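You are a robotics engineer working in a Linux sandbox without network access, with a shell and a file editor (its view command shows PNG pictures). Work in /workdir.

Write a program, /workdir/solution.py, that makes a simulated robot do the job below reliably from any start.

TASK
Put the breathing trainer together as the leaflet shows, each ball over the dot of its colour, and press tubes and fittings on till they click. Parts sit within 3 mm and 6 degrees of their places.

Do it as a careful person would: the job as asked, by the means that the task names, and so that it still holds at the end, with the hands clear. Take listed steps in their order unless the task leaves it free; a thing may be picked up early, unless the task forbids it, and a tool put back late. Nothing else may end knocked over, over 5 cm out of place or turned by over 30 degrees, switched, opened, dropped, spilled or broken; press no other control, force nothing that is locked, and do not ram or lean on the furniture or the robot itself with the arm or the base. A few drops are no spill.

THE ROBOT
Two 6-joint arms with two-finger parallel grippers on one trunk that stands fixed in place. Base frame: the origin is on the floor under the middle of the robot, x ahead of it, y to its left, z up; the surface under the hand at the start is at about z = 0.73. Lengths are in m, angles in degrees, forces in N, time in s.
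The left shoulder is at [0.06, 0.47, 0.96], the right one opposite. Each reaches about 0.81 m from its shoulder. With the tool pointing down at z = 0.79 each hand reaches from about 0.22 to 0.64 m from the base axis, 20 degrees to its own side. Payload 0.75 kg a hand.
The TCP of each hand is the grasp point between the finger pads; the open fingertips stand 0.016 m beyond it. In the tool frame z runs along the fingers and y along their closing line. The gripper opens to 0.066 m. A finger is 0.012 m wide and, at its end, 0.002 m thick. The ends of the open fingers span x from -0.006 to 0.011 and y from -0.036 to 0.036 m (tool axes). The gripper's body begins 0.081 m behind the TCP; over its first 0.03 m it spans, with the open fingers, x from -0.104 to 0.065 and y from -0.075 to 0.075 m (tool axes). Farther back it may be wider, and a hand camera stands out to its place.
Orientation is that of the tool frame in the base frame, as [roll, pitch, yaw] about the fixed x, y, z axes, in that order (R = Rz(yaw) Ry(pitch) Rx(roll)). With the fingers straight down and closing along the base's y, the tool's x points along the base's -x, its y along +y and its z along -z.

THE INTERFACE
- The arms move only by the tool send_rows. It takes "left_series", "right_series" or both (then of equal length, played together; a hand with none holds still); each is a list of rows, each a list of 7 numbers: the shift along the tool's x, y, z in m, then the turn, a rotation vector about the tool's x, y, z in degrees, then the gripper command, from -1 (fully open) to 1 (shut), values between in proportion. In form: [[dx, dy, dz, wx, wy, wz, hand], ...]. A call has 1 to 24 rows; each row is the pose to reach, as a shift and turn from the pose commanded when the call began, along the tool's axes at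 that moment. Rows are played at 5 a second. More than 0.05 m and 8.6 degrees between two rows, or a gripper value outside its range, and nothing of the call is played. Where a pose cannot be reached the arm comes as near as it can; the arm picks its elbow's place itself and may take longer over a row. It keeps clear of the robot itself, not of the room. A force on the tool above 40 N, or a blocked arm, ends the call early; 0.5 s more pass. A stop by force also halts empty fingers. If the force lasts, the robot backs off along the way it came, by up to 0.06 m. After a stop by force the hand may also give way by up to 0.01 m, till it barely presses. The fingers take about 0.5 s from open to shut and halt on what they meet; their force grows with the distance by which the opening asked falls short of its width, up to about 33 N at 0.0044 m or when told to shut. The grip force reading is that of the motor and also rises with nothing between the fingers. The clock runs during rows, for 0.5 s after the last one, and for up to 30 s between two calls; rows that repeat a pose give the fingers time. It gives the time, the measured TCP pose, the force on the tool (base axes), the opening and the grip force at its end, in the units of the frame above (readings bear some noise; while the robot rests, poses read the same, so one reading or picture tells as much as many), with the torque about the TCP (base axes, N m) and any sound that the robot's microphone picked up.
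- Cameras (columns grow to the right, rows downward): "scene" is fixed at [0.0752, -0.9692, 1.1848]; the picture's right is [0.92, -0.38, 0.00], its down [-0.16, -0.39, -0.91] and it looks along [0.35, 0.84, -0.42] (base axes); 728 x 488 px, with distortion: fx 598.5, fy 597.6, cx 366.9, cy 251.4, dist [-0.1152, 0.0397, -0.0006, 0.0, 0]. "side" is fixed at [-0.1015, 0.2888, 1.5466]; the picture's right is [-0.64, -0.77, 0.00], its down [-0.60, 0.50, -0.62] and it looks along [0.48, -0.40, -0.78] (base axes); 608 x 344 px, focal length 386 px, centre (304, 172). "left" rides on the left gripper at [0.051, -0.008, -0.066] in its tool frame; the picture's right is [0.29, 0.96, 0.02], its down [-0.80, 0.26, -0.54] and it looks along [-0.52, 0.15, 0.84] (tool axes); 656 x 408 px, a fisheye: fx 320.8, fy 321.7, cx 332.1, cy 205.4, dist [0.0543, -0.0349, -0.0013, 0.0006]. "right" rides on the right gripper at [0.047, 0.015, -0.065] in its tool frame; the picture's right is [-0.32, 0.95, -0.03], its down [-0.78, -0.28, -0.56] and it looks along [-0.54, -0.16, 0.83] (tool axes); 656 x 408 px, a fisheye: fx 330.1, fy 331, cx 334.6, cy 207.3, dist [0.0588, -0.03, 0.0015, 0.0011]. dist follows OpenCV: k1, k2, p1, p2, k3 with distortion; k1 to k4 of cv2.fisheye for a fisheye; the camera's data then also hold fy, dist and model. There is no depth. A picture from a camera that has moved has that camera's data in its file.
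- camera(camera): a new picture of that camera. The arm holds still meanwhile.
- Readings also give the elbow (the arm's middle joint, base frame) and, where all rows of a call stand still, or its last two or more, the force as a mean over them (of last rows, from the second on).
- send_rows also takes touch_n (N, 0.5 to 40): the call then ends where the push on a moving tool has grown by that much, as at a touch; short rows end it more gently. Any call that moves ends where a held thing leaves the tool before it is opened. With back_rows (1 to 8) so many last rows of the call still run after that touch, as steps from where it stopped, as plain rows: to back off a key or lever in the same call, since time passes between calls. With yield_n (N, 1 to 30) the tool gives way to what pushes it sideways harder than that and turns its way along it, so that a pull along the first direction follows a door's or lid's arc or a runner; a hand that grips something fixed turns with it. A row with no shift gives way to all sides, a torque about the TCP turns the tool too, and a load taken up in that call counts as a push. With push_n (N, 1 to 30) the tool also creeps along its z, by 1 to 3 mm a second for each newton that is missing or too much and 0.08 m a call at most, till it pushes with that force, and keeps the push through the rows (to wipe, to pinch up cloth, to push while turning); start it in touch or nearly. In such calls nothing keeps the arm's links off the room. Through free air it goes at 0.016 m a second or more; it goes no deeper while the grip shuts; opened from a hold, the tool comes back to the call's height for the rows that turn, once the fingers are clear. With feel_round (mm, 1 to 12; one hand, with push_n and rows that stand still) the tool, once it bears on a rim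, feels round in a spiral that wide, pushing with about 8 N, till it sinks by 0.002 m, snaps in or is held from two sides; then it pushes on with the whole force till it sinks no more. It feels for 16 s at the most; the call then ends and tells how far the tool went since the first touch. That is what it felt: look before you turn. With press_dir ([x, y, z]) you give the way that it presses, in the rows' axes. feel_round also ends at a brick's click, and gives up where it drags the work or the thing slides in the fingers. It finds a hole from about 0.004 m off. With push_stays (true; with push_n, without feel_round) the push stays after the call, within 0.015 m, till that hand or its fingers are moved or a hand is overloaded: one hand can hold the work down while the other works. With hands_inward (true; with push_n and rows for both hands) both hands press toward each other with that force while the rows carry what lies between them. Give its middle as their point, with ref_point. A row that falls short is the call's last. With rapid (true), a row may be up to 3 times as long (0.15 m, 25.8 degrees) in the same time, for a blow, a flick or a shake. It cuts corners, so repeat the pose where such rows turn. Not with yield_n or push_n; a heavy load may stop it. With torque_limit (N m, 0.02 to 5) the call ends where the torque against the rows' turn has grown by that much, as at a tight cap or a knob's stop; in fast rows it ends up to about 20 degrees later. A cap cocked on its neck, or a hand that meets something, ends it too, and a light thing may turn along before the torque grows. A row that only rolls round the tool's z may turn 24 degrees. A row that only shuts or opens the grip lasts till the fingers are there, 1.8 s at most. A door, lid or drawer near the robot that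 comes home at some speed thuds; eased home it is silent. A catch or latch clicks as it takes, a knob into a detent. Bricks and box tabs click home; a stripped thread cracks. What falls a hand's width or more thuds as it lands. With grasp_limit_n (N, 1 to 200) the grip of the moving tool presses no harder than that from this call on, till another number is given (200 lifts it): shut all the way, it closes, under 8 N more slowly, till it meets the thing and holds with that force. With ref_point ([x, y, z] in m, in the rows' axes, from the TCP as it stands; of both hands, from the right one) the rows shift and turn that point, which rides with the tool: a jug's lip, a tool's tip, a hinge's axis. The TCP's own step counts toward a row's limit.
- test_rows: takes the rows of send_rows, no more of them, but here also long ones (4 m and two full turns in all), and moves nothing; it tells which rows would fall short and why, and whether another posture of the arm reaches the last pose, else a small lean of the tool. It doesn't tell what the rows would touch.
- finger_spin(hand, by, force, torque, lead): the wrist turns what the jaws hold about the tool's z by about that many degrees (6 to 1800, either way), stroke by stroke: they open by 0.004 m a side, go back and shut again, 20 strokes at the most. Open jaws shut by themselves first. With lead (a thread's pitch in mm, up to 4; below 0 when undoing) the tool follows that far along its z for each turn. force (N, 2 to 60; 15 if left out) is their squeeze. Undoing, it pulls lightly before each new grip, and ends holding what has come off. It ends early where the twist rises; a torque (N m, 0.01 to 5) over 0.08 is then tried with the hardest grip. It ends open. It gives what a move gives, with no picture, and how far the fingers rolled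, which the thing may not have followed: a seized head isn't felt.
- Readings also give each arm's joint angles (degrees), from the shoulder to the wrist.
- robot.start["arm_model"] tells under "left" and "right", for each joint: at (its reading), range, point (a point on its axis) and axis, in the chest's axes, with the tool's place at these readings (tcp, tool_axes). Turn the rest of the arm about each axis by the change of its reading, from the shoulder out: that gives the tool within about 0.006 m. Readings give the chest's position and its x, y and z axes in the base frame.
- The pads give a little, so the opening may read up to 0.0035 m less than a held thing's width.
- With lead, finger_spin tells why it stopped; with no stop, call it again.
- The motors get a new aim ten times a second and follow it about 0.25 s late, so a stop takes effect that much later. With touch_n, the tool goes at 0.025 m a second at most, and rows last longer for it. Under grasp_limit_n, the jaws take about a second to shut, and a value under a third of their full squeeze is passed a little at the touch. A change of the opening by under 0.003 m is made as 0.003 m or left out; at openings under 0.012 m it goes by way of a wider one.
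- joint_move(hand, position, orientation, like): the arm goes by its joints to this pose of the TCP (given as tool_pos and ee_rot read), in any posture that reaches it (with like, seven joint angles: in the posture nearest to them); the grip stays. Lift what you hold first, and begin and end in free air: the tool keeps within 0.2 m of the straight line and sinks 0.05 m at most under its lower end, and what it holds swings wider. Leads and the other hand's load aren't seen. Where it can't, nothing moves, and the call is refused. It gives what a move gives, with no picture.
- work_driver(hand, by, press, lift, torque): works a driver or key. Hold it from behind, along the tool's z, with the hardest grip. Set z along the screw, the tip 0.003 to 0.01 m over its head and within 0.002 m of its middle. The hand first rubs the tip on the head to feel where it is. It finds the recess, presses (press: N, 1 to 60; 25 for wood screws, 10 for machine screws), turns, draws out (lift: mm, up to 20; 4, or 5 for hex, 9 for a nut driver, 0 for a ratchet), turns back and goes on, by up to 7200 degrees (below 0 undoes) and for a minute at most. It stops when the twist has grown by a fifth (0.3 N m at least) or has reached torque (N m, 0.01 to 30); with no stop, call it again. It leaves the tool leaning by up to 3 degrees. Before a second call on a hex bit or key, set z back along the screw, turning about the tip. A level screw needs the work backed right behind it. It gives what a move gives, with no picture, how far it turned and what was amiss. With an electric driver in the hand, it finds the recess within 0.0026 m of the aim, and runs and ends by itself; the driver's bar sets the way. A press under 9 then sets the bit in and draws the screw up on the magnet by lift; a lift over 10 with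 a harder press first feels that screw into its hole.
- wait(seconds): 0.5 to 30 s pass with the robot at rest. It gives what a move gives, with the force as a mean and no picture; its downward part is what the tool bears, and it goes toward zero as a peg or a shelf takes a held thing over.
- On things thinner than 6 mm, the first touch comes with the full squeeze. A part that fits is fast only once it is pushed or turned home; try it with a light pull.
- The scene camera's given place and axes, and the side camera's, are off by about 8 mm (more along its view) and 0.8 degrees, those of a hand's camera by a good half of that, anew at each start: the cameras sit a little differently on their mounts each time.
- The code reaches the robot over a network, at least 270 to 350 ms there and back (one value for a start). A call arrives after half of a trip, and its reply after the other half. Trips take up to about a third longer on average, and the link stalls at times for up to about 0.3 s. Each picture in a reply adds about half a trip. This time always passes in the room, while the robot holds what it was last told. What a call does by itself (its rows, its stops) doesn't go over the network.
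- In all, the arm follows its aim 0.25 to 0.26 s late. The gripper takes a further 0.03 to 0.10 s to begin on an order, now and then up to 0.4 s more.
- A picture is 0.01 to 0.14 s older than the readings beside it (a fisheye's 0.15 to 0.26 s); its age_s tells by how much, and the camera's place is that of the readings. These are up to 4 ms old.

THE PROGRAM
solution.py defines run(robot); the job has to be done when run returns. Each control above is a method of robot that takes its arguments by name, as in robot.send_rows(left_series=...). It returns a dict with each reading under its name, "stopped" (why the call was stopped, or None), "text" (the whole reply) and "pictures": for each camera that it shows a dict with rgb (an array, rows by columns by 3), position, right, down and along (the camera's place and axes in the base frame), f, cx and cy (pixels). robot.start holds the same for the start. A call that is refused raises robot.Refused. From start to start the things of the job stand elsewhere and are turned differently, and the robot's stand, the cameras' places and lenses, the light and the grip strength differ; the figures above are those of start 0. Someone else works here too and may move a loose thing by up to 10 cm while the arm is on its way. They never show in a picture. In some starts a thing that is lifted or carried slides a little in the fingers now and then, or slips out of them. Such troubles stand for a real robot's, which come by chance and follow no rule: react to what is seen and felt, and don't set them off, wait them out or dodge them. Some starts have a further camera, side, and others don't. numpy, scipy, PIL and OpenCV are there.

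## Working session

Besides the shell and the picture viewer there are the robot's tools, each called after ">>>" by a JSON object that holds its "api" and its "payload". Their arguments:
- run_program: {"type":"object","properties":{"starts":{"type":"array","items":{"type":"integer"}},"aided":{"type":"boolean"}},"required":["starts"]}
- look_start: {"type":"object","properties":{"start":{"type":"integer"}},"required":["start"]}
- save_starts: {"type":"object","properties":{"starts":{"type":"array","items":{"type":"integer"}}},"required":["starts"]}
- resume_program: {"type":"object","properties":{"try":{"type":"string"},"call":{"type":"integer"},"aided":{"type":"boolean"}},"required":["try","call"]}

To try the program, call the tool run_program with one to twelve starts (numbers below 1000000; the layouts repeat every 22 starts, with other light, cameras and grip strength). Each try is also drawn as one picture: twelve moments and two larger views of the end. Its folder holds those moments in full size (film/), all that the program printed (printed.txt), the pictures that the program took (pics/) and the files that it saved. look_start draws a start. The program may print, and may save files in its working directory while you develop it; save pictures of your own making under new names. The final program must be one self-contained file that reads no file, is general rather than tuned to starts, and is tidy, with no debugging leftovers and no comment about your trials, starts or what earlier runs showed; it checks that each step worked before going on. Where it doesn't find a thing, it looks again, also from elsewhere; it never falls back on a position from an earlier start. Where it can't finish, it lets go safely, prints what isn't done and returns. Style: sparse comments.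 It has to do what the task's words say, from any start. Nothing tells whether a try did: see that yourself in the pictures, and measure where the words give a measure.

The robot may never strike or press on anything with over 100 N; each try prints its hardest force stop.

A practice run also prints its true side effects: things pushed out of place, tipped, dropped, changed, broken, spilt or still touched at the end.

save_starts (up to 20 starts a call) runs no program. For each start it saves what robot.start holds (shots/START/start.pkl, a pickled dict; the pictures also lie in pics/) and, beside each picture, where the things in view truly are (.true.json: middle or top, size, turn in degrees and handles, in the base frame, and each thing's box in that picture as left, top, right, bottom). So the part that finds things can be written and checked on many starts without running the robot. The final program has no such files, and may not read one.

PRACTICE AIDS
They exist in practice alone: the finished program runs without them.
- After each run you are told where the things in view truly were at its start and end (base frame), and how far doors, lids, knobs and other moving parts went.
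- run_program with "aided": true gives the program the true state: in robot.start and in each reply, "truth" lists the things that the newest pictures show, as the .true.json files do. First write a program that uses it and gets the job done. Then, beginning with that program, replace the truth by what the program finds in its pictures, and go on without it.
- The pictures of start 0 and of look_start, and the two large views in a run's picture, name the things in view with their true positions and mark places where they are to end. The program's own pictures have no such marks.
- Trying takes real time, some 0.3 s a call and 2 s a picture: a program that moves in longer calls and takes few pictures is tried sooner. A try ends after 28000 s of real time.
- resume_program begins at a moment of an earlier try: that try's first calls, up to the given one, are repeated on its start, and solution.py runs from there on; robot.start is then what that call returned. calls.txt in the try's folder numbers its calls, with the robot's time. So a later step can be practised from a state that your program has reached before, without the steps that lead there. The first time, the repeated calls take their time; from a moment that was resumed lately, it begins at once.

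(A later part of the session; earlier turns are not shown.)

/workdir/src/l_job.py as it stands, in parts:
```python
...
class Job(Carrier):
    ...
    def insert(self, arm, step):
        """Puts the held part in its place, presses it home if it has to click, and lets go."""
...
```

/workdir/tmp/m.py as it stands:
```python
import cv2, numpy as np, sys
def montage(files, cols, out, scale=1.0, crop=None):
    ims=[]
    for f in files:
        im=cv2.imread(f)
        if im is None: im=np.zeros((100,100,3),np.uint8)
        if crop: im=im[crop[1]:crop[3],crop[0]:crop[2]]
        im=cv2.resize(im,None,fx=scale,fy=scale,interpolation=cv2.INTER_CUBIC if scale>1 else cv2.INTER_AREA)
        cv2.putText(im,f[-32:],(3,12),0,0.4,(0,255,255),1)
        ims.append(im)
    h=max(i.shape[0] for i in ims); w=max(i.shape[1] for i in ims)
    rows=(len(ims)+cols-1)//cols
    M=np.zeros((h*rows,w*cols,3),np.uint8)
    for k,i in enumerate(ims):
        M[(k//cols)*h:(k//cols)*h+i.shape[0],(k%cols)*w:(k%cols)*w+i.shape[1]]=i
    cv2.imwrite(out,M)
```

>>> {"api": "run_program", "payload": {"starts": [390,400,425,4711,90210,777001]}}

```text
start 390: the program ran to its end; ended at 1113 s after 653 calls; force stops 0; side effects: none; picture: runs/038_start390/film.png
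truly, at the start (base frame, m): breathing trainer base middle [0.406, 0.023, 0.794], turned -170.0 degrees; ball seat middle [0.39, 0.23, 0.754], turned -144.0 degrees; red ball middle [0.498, 0.34, 0.754], turned -35.0 degrees; ball seat middle [0.287, 0.317, 0.752], turned 106.0 degrees; yellow ball middle [0.295, 0.133, 0.749], turned -174.0 degrees; ball seat middle [0.481, 0.138, 0.748], turned -70.0 degrees; green ball middle [0.281, 0.235, 0.749], turned 169.0 degrees; clear tube middle [0.386, 0.302, 0.759], turned -119.0 degrees; clear tube middle [0.554, 0.264, 0.759], turned -152.0 degrees; clear tube middle [0.577, 0.157, 0.754], turned -40.0 degrees; trainer head middle [0.526, -0.201, 0.754], turned -87.0 degrees; round filter middle [0.468, -0.187, 0.761], turned 2.0 degrees; ribbed neck middle [0.453, -0.329, 0.753], turned -17.0 degrees; flat mouthpiece middle [0.457, -0.263, 0.752], turned 31.0 degrees; white tube board middle [0.431, 0.247, 0.744], turned -84.0 degrees; grey fittings board middle [0.479, -0.218, 0.743], turned -75.0 degrees
truly, at the end (base frame, m): breathing trainer base middle [0.382, 0.018, 0.794], turned 69.0 degrees; ball seat middle [0.356, 0.002, 0.765], turned 26.0 degrees; red ball middle [0.356, 0.002, 0.785], turned -46.0 degrees; ball seat middle [0.387, 0.084, 0.765], turned 119.0 degrees; yellow ball middle [0.371, 0.042, 0.785], turned -62.0 degrees; ball seat middle [0.371, 0.042, 0.765], turned -64.0 degrees; green ball middle [0.387, 0.084, 0.785], turned -123.0 degrees; clear tube middle [0.371, 0.043, 0.803], turned 28.0 degrees; clear tube middle [0.356, 0.001, 0.803], turned 43.0 degrees; clear tube middle [0.387, 0.084, 0.803], turned 54.0 degrees; trainer head middle [0.364, 0.025, 0.855], turned 69.0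 degrees; round filter middle [0.387, -0.046, 0.781], turned 58.0 degrees; ribbed neck middle [0.387, -0.046, 0.822], turned -41.0 degrees; flat mouthpiece middle [0.387, -0.046, 0.866], turned 70.0 degrees; muslin cloth middle [0.539, 0.492, 0.759], its own corners [[0.559, 0.502, 0.738], [0.535, 0.381, 0.738], [0.613, 0.448, 0.738], [0.528, 0.617, 0.738]], 25% lying open; filter cap middle [0.655, -0.514, 0.756], turned -86.0 degrees
The trainer is put together.

start 400: the program ran to its end; ended at 1067 s after 637 calls; force stops 0; side effects: none; picture: runs/038_start400/film.png
truly, at the start (base frame, m): breathing trainer base middle [0.431, -0.066, 0.793], turned 54.0 degrees; ball seat middle [0.483, 0.19, 0.752], turned -20.0 degrees; red ball middle [0.337, 0.112, 0.753], turned -126.0 degrees; ball seat middle [0.373, 0.309, 0.746], turned -69.0 degrees; yellow ball middle [0.411, 0.236, 0.753], turned 169.0 degrees; ball seat middle [0.432, 0.107, 0.752], turned -37.0 degrees; green ball middle [0.344, 0.202, 0.753], turned -4.0 degrees; clear tube middle [0.557, 0.279, 0.758], turned 172.0 degrees; clear tube middle [0.599, 0.185, 0.755], turned -40.0 degrees; clear tube middle [0.62, 0.109, 0.752], turned 12.0 degrees; trainer head middle [0.454, -0.412, 0.752], turned 28.0 degrees; round filter middle [0.446, -0.243, 0.76], turned -7.0 degrees; ribbed neck middle [0.356, -0.274, 0.752], turned 56.0 degrees; flat mouthpiece middle [0.312, -0.312, 0.748], turned -120.0 degrees; white tube board middle [0.438, 0.189, 0.742], turned -85.0 degrees; grey fittings board middle [0.467, -0.305, 0.742], turned -107.0 degrees
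truly, at the end (base frame, m): breathing trainer base middle [0.39, -0.019, 0.793], turned 31.0 degrees; ball seat middle [0.358, -0.016, 0.764], turned -95.0 degrees; red ball middle [0.358, -0.016, 0.785], turned 24.0 degrees; ball seat middle [0.397, 0.007, 0.764], turned -24.0 degrees; yellow ball middle [0.397, 0.007, 0.785], turned 70.0 degrees; ball seat middle [0.436, 0.031, 0.764], turned -36.0 degrees; green ball middle [0.436, 0.031, 0.785], turned -32.0 degrees; clear tube middle [0.358, -0.016, 0.802], turned 50.0 degrees; clear tube middle [0.397, 0.008, 0.802], turned 152.0 degrees; clear tube middle [0.436, 0.031, 0.802], turned 178.0 degrees; trainer head middle [0.38, -0.003, 0.855], turned 31.0 degrees; round filter middle [0.354, -0.073, 0.78], turned -52.0 degrees; ribbed neck middle [0.354, -0.073, 0.822], turned -108.0 degrees; flat mouthpiece middle [0.354, -0.073, 0.867], turned -149.0 degrees; felt filter middle [0.591, -0.538, 0.752], turned -62.0 degrees; muslin cloth middle [0.574, 0.428, 0.758], its own corners [[0.595, 0.436, 0.736], [0.561, 0.317, 0.736], [0.645, 0.378, 0.736], [0.574, 0.553, 0.736]], 25% lying open
The trainer is put together.

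start 425: the program ran to its end; ended at 1107 s after 645 calls; force stops 0; side effects: none; picture: runs/038_start425/film.png
truly, at the start (base frame, m): breathing trainer base middle [0.384, -0.198, 0.79], turned 115.0 degrees; ball seat middle [0.474, 0.108, 0.748], turned -124.0 degrees; red ball middle [0.307, 0.152, 0.749], turned -163.0 degrees; ball seat middle [0.543, 0.074, 0.748], turned -174.0 degrees; yellow ball middle [0.437, -0.004, 0.749], turned 124.0 degrees; ball seat middle [0.402, -0.044, 0.748], turned -48.0 degrees; green ball middle [0.304, 0.081, 0.749], turned 85.0 degrees; clear tube middle [0.589, -0.023, 0.748], turned 131.0 degrees; clear tube middle [0.451, 0.046, 0.754], turned -73.0 degrees; clear tube middle [0.489, -0.046, 0.787], turned -123.0 degrees; trainer head middle [0.41, -0.511, 0.749], turned -151.0 degrees; round filter middle [0.256, -0.4, 0.756], turned 138.0 degrees; ribbed neck middle [0.239, -0.327, 0.748], turned 0.0 degrees; flat mouthpiece middle [0.276, -0.344, 0.746], turned -34.0 degrees; grey fittings board middle [0.365, -0.418, 0.737], turned -90.0 degrees; breathing trainer leaflet middle [0.666, -0.271, 0.863], turned -88.0 degrees
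truly, at the end (base frame, m): breathing trainer base middle [0.341, -0.154, 0.79], turned 20.0 degrees; ball seat middle [0.353, -0.128, 0.76], turned -74.0 degrees; red ball middle [0.31, -0.144, 0.781], turned -59.0 degrees; ball seat middle [0.396, -0.112, 0.76], turned 124.0 degrees; yellow ball middle [0.353, -0.128, 0.781], turned 171.0 degrees; ball seat middle [0.31, -0.144, 0.76], turned 153.0 degrees; green ball middle [0.396, -0.112, 0.781], turned 51.0 degrees; clear tube middle [0.396, -0.112, 0.799], turned 91.0 degrees; clear tube middle [0.353, -0.128, 0.799], turned -55.0 degrees; clear tube middle [0.309, -0.144, 0.799], turned -147.0 degrees; trainer head middle [0.334, -0.135, 0.854], turned 21.0 degrees; round filter middle [0.293, -0.201, 0.776], turned 110.0 degrees; ribbed neck middle [0.293, -0.201, 0.819], turned -7.0 degrees; flat mouthpiece middle [0.293, -0.201, 0.866], turned -160.0 degrees; grey fittings board middle [0.365, -0.418, 0.737], turned -90.0 degrees; felt filter middle [0.51, -0.706, 0.747], turned -70.0 degrees
The trainer is put together.

start 4711: the program ran to its end; ended at 1038 s after 617 calls; force stops 0; side effects: none; picture: runs/038_start4711/film.png
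truly, at the start (base frame, m): breathing trainer base middle [0.418, -0.069, 0.785], turned 171.0 degrees; ball seat middle [0.42, 0.168, 0.746], turned -87.0 degrees; red ball middle [0.409, 0.236, 0.741], turned -117.0 degrees; ball seat middle [0.484, 0.188, 0.746], turned -76.0 degrees; yellow ball middle [0.36, 0.063, 0.747], turned 55.0 degrees; ball seat middle [0.463, 0.023, 0.74], turned -38.0 degrees; green ball middle [0.33, 0.136, 0.741], turned -149.0 degrees; clear tube middle [0.449, 0.132, 0.751], turned 24.0 degrees; clear tube middle [0.553, 0.138, 0.782], turned -30.0 degrees; clear tube middle [0.644, 0.211, 0.746], turned -19.0 degrees; trainer head middle [0.531, -0.302, 0.747], turned 106.0 degrees; round filter middle [0.392, -0.38, 0.753], turned 166.0 degrees; ribbed neck middle [0.432, -0.462, 0.743], turned -161.0 degrees; flat mouthpiece middle [0.375, -0.247, 0.738], turned 113.0 degrees; white tube board middle [0.469, 0.132, 0.736], turned -86.0 degrees; muslin cloth middle [0.586, 0.373, 0.752], its own corners [[0.606, 0.383, 0.73], [0.578, 0.262, 0.73], [0.659, 0.327, 0.73], [0.58, 0.499, 0.73]], 25% lying open
truly, at the end (base frame, m): breathing trainer base middle [0.405, -0.074, 0.785], turned 59.0 degrees; ball seat middle [0.421, -0.012, 0.757], turned -48.0 degrees; red ball middle [0.377, -0.085, 0.776], turned 102.0 degrees; ball seat middle [0.377, -0.085, 0.757], turned -152.0 degrees; yellow ball middle [0.399, -0.049, 0.776], turned -4.0 degrees; ball seat middle [0.399, -0.049, 0.757], turned -25.0 degrees; green ball middle [0.421, -0.012, 0.776], turned 124.0 degrees; clear tube middle [0.377, -0.085, 0.793], turned 85.0 degrees; clear tube middle [0.399, -0.048, 0.793], turned -33.0 degrees; clear tube middle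 [0.422, -0.012, 0.793], turned 118.0 degrees; trainer head middle [0.39, -0.064, 0.844], turned 59.0 degrees; round filter middle [0.399, -0.135, 0.772], turned -165.0 degrees; ribbed neck middle [0.399, -0.135, 0.812], turned -98.0 degrees; flat mouthpiece middle [0.399, -0.135, 0.855], turned 59.0 degrees; felt filter middle [0.583, -0.582, 0.746], turned -73.0 degrees; grey fittings board middle [0.501, -0.358, 0.736], turned -96.0 degrees
The trainer is put together.

start 90210: the program ran to its end; ended at 1059 s after 629 calls; force stops 0; side effects: none; picture: runs/038_start90210/film.png
truly, at the start (base frame, m): breathing trainer base middle [0.505, -0.009, 0.791], turned -176.0 degrees; ball seat middle [0.52, 0.256, 0.75], turned -94.0 degrees; red ball middle [0.4, 0.154, 0.751], turned 138.0 degrees; ball seat middle [0.343, 0.272, 0.75], turned -17.0 degrees; yellow ball middle [0.478, 0.217, 0.751], turned 108.0 degrees; ball seat middle [0.466, 0.109, 0.75], turned 119.0 degrees; green ball middle [0.426, 0.203, 0.751], turned -141.0 degrees; clear tube middle [0.566, 0.284, 0.756], turned -162.0 degrees; clear tube middle [0.411, 0.293, 0.756], turned -165.0 degrees; clear tube middle [0.575, 0.147, 0.756], turned 173.0 degrees; trainer head middle [0.472, -0.312, 0.751], turned -32.0 degrees; round filter middle [0.311, -0.3, 0.758], turned -166.0 degrees; ribbed neck middle [0.427, -0.354, 0.75], turned -126.0 degrees; flat mouthpiece middle [0.325, -0.391, 0.748], turned 29.0 degrees; white tube board middle [0.455, 0.202, 0.74], turned -89.0 degrees; muslin cloth middle [0.584, 0.436, 0.755], its own corners [[0.605, 0.445, 0.733], [0.57, 0.326, 0.733], [0.654, 0.386, 0.733], [0.585, 0.562, 0.733]], 25% lying open
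truly, at the end (base frame, m): breathing trainer base middle [0.372, -0.024, 0.791], turned 71.0 degrees; ball seat middle [0.375, 0.044, 0.761], turned 81.0 degrees; red ball middle [0.345, -0.041, 0.782], turned 10.0 degrees; ball seat middle [0.345, -0.041, 0.761], turned 158.0 degrees; yellow ball middle [0.359, 0.001, 0.782], turned -167.0 degrees; ball seat middle [0.359, 0.001, 0.761], turned 24.0 degrees; green ball middle [0.375, 0.044, 0.782], turned 115.0 degrees; clear tube middle [0.375, 0.044, 0.8], turned 112.0 degrees; clear tube middle [0.345, -0.041, 0.8], turned 44.0 degrees; clear tube middle [0.36, 0.002, 0.8], turned 44.0 degrees; trainer head middle [0.353, -0.017, 0.853], turned 70.0 degrees; round filter middle [0.378, -0.088, 0.777], turned 39.0 degrees; ribbed neck middle [0.378, -0.088, 0.819], turned -5.0 degrees; flat mouthpiece middle [0.378, -0.088, 0.865], turned 70.0 degrees; filter cap middle [0.583, -0.509, 0.752], turned -96.0 degrees; knurled air nozzle middle [0.576, -0.574, 0.753], turned -96.0 degrees
The trainer is put together.

start 777001: the program ran to its end; ended at 930 s after 587 calls; force stops 0; side effects: none; picture: runs/038_start777001/film.png
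truly, at the start (base frame, m): breathing trainer base middle [0.422, -0.078, 0.796], turned 24.0 degrees; ball seat middle [0.387, 0.256, 0.753], turned -143.0 degrees; red ball middle [0.364, 0.112, 0.756], turned -117.0 degrees; ball seat middle [0.439, 0.191, 0.755], turned 29.0 degrees; yellow ball middle [0.356, 0.15, 0.758], turned 156.0 degrees; ball seat middle [0.401, 0.034, 0.752], turned 71.0 degrees; green ball middle [0.3, 0.255, 0.75], turned -61.0 degrees; clear tube middle [0.549, 0.287, 0.756], turned -120.0 degrees; clear tube middle [0.436, 0.13, 0.761], turned 63.0 degrees; clear tube middle [0.603, 0.14, 0.759], turned -69.0 degrees; trainer head middle [0.278, -0.35, 0.756], turned 94.0 degrees; round filter middle [0.37, -0.384, 0.763], turned -44.0 degrees; ribbed neck middle [0.405, -0.324, 0.756], turned -16.0 degrees; flat mouthpiece middle [0.439, -0.331, 0.753], turned -12.0 degrees; grey fittings board middle [0.376, -0.309, 0.745], turned -80.0 degrees; white tube board middle [0.443, 0.14, 0.746], turned -97.0 degrees
truly, at the end (base frame, m): breathing trainer base middle [0.323, -0.075, 0.796], turned 58.0 degrees; ball seat middle [0.316, -0.048, 0.767], turned 79.0 degrees; red ball middle [0.293, -0.086, 0.787], turned -62.0 degrees; ball seat middle [0.339, -0.01, 0.767], turned 41.0 degrees; yellow ball middle [0.316, -0.048, 0.787], turned 143.0 degrees; ball seat middle [0.293, -0.086, 0.767], turned 87.0 degrees; green ball middle [0.339, -0.01, 0.787], turned -133.0 degrees; clear tube middle [0.34, -0.01, 0.805], turned -88.0 degrees; clear tube middle [0.316, -0.048, 0.805], turned 104.0 degrees; clear tube middle [0.293, -0.086, 0.805], turned 47.0 degrees; trainer head middle [0.306, -0.064, 0.858], turned 58.0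 degrees; round filter middle [0.315, -0.139, 0.783], turned 178.0 degrees; ribbed neck middle [0.315, -0.139, 0.824], turned 14.0 degrees; flat mouthpiece middle [0.315, -0.138, 0.87], turned -120.0 degrees; filter cap middle [0.496, -0.605, 0.758], turned -105.0 degrees; felt filter middle [0.513, -0.543, 0.755], turned -105.0 degrees
The trainer is put together.
```

```bash
cd /workdir; cat > tmp/rec.py <<'EOF'
import glob,cv2,numpy as np,sys
sys.path.insert(0,'tmp')
from m import montage
rows=[]
for d in sorted(glob.glob('runs/03[5-8]_*')):
    files=sorted(f for f in glob.glob(d+'/pics/*.png') if '/000_' not in f)
    n=np.array([int(f.split('/')[-1].split('_')[0]) for f in files])
    close=np.diff(n)<=4
    runs=[];k=0
    while k<len(close):
        j=k
        while j<len(close) and close[j]: j+=1
        if j-k>=9 and k>22: runs.append(k)
        k=j+1
    print(d[5:],len(files),[int(n[k]) for k in runs])
    for k in runs: rows.append(files[k-4:k+2])
print(len(rows))
for p in range(0,len(rows),8):
    montage([f for r in rows[p:p+8] for f in r],6,f'tmp/rec{p//8}.png',0.45)
montage(sorted(glob.glob('runs/037_start368/pics/*.png'))[-4:],2,'tmp/v.png',0.8)
EOF
python tmp/rec.py
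```

```text
035_start340 115 []
035_start341 139 [195]
035_start342 121 []
035_start343 133 [487]
035_start344 120 []
035_start345 116 []
035_start346 138 [181]
035_start347 136 [623]
035_start348 122 []
035_start349 116 []
036_start350 120 []
036_start351 118 []
036_start352 128 []
036_start353 114 []
036_start354 115 []
036_start355 197 [161, 413, 544]
036_start356 131 [90]
036_start357 120 []
036_start358 116 []
036_start359 126 []
037_start360 120 []
037_start361 142 [115, 269]
037_start362 117 []
037_start363 124 []
037_start364 135 [188]
037_start365 117 []
037_start366 121 []
037_start367 133 [203]
037_start368 177 [248, 426, 738]
037_start369 134 [643]
038_start390 128 []
038_start400 129 []
038_start425 124 []
038_start4711 122 []
038_start777001 116 []
038_start90210 129 [288]
17
```

View /workdir/tmp/v.png

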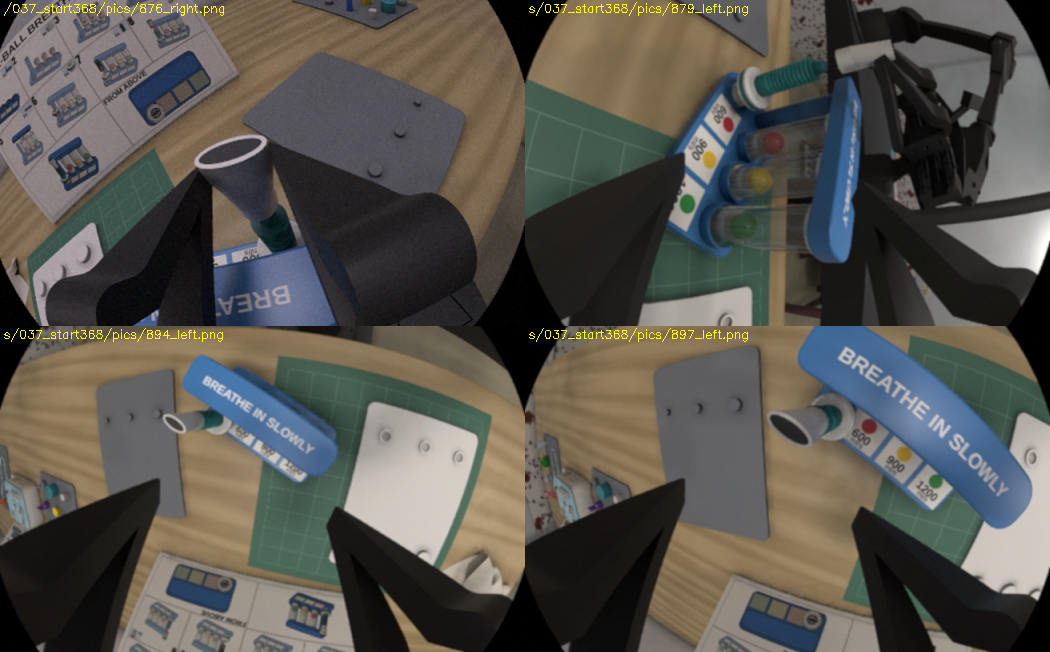

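View /workdir/tmp/rec0.png

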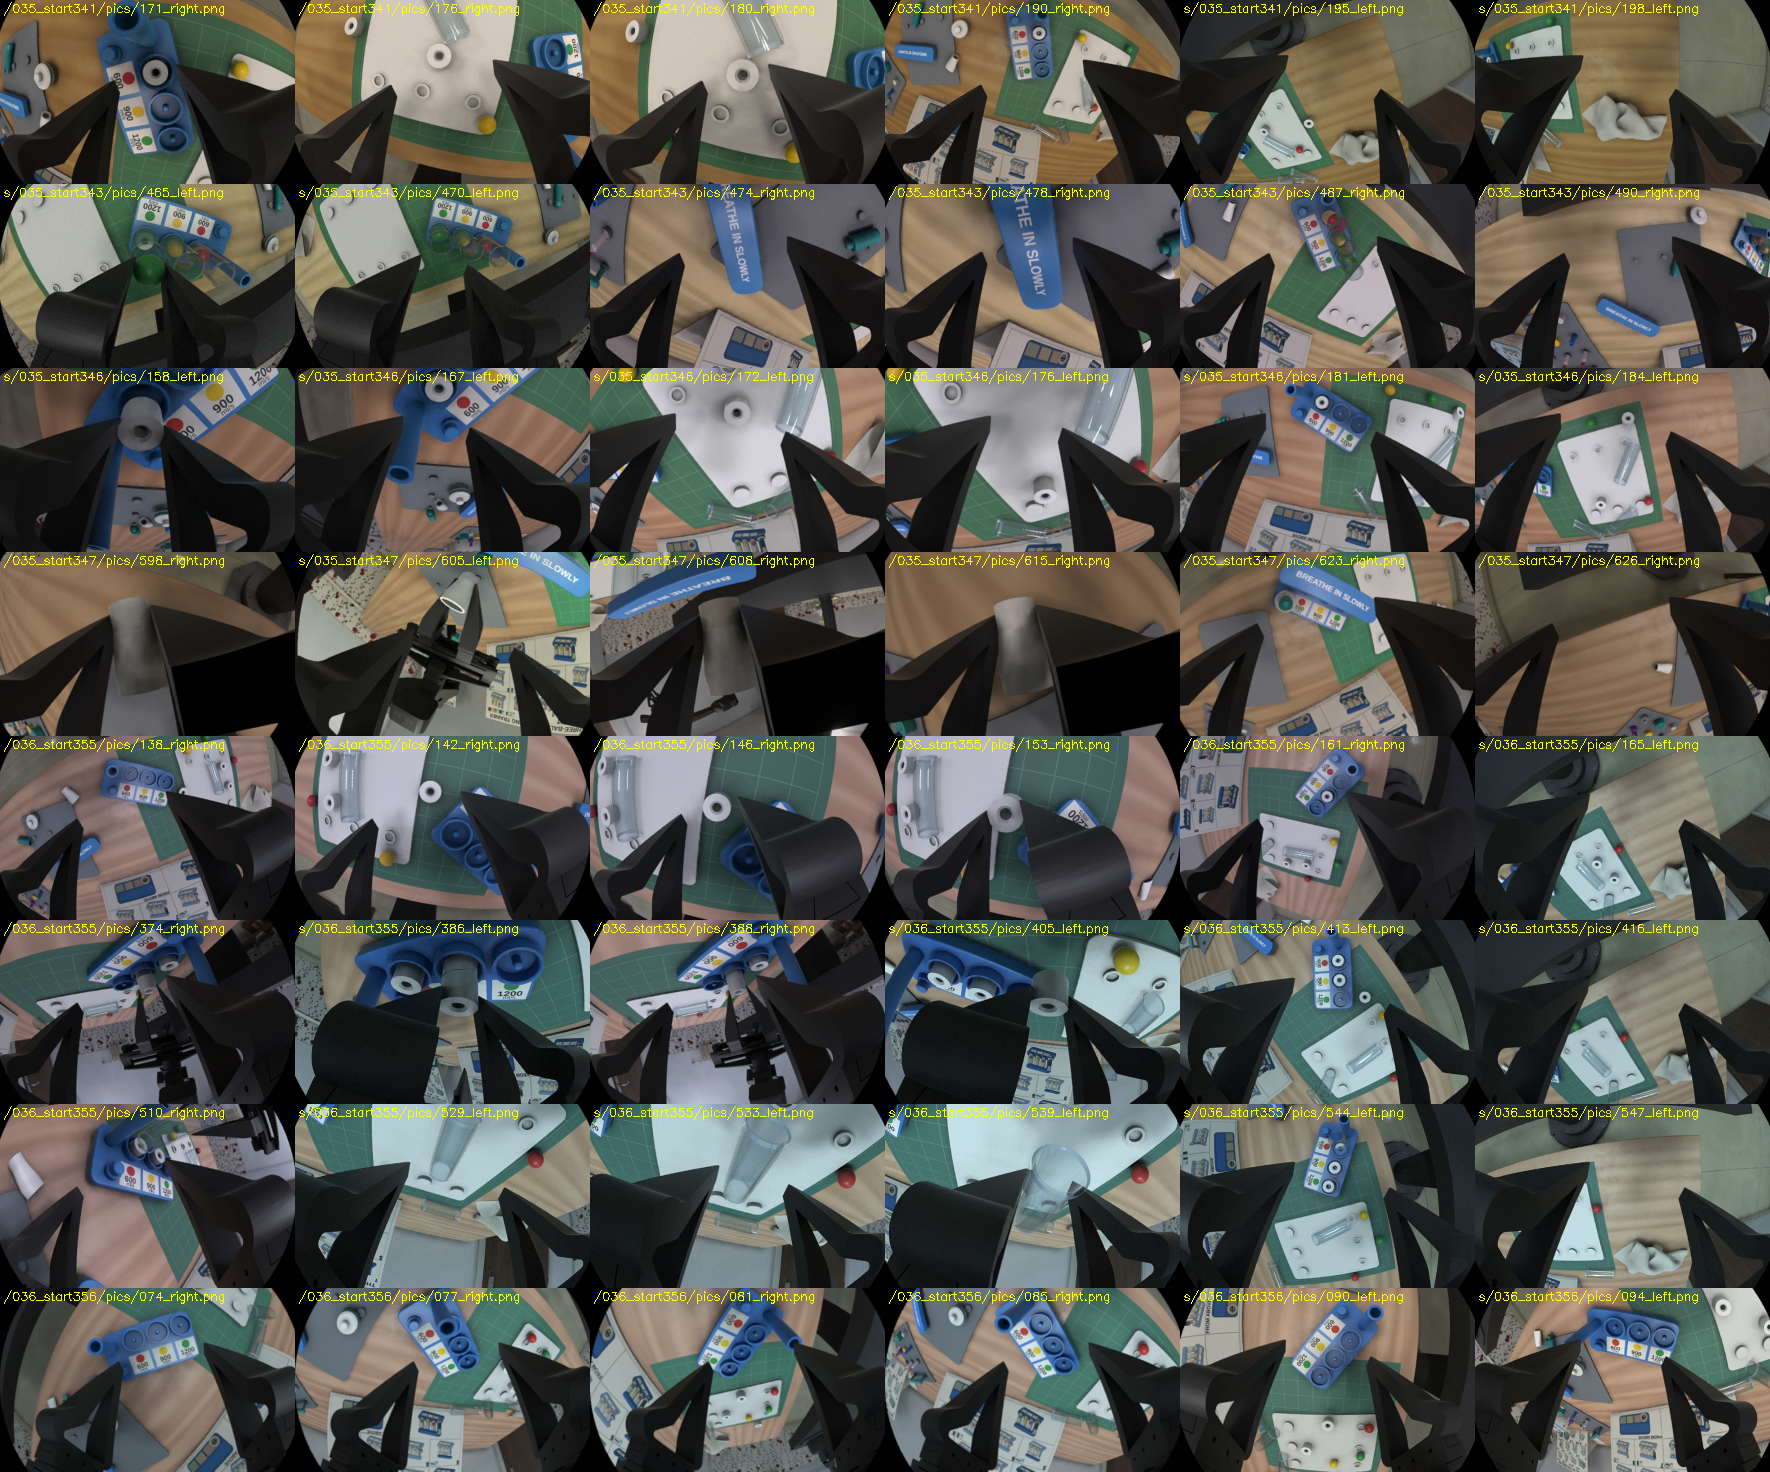

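View /workdir/tmp/rec1.png

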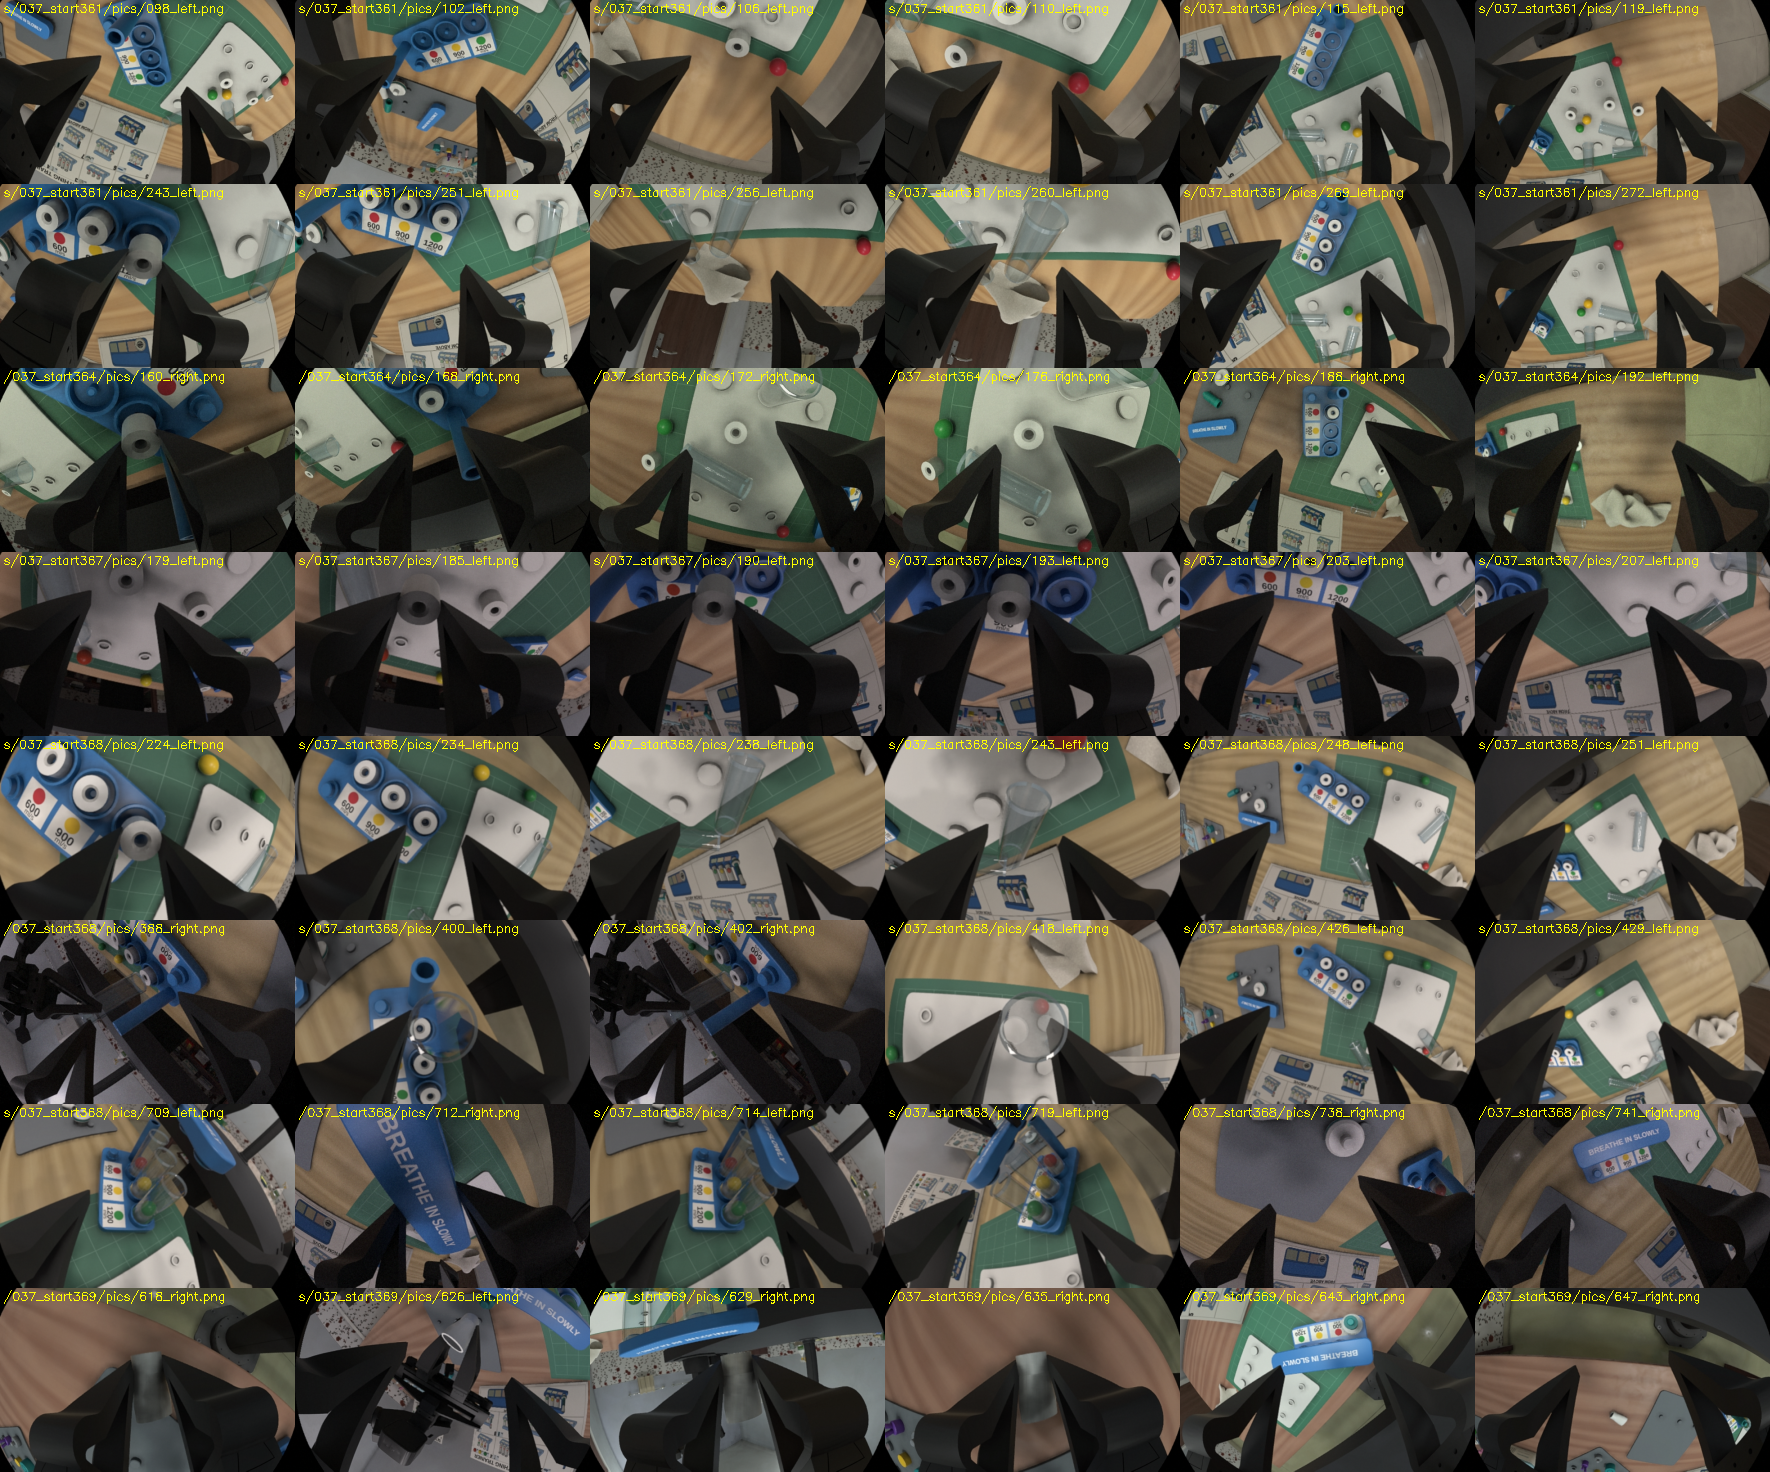

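View /workdir/tmp/rec2.png

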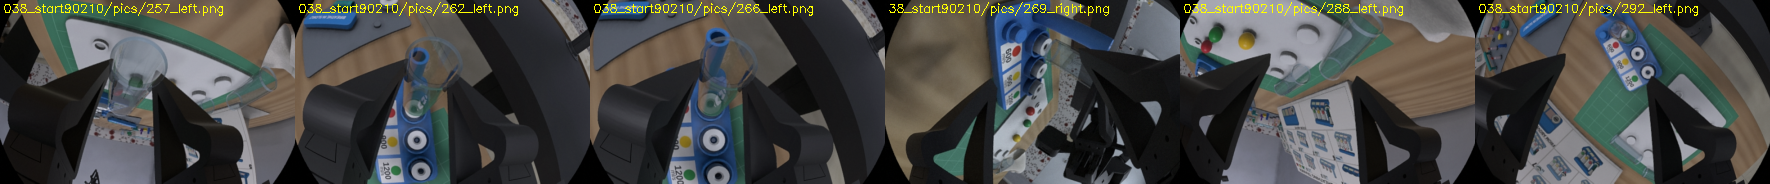

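```bash
cd /workdir && cmp solution.py runs/038_start390/solution.py && cmp solution.py runs/035_start340/solution.py && echo "solution.py is the version that was tried"
```

```text
solution.py is the version that was tried
```

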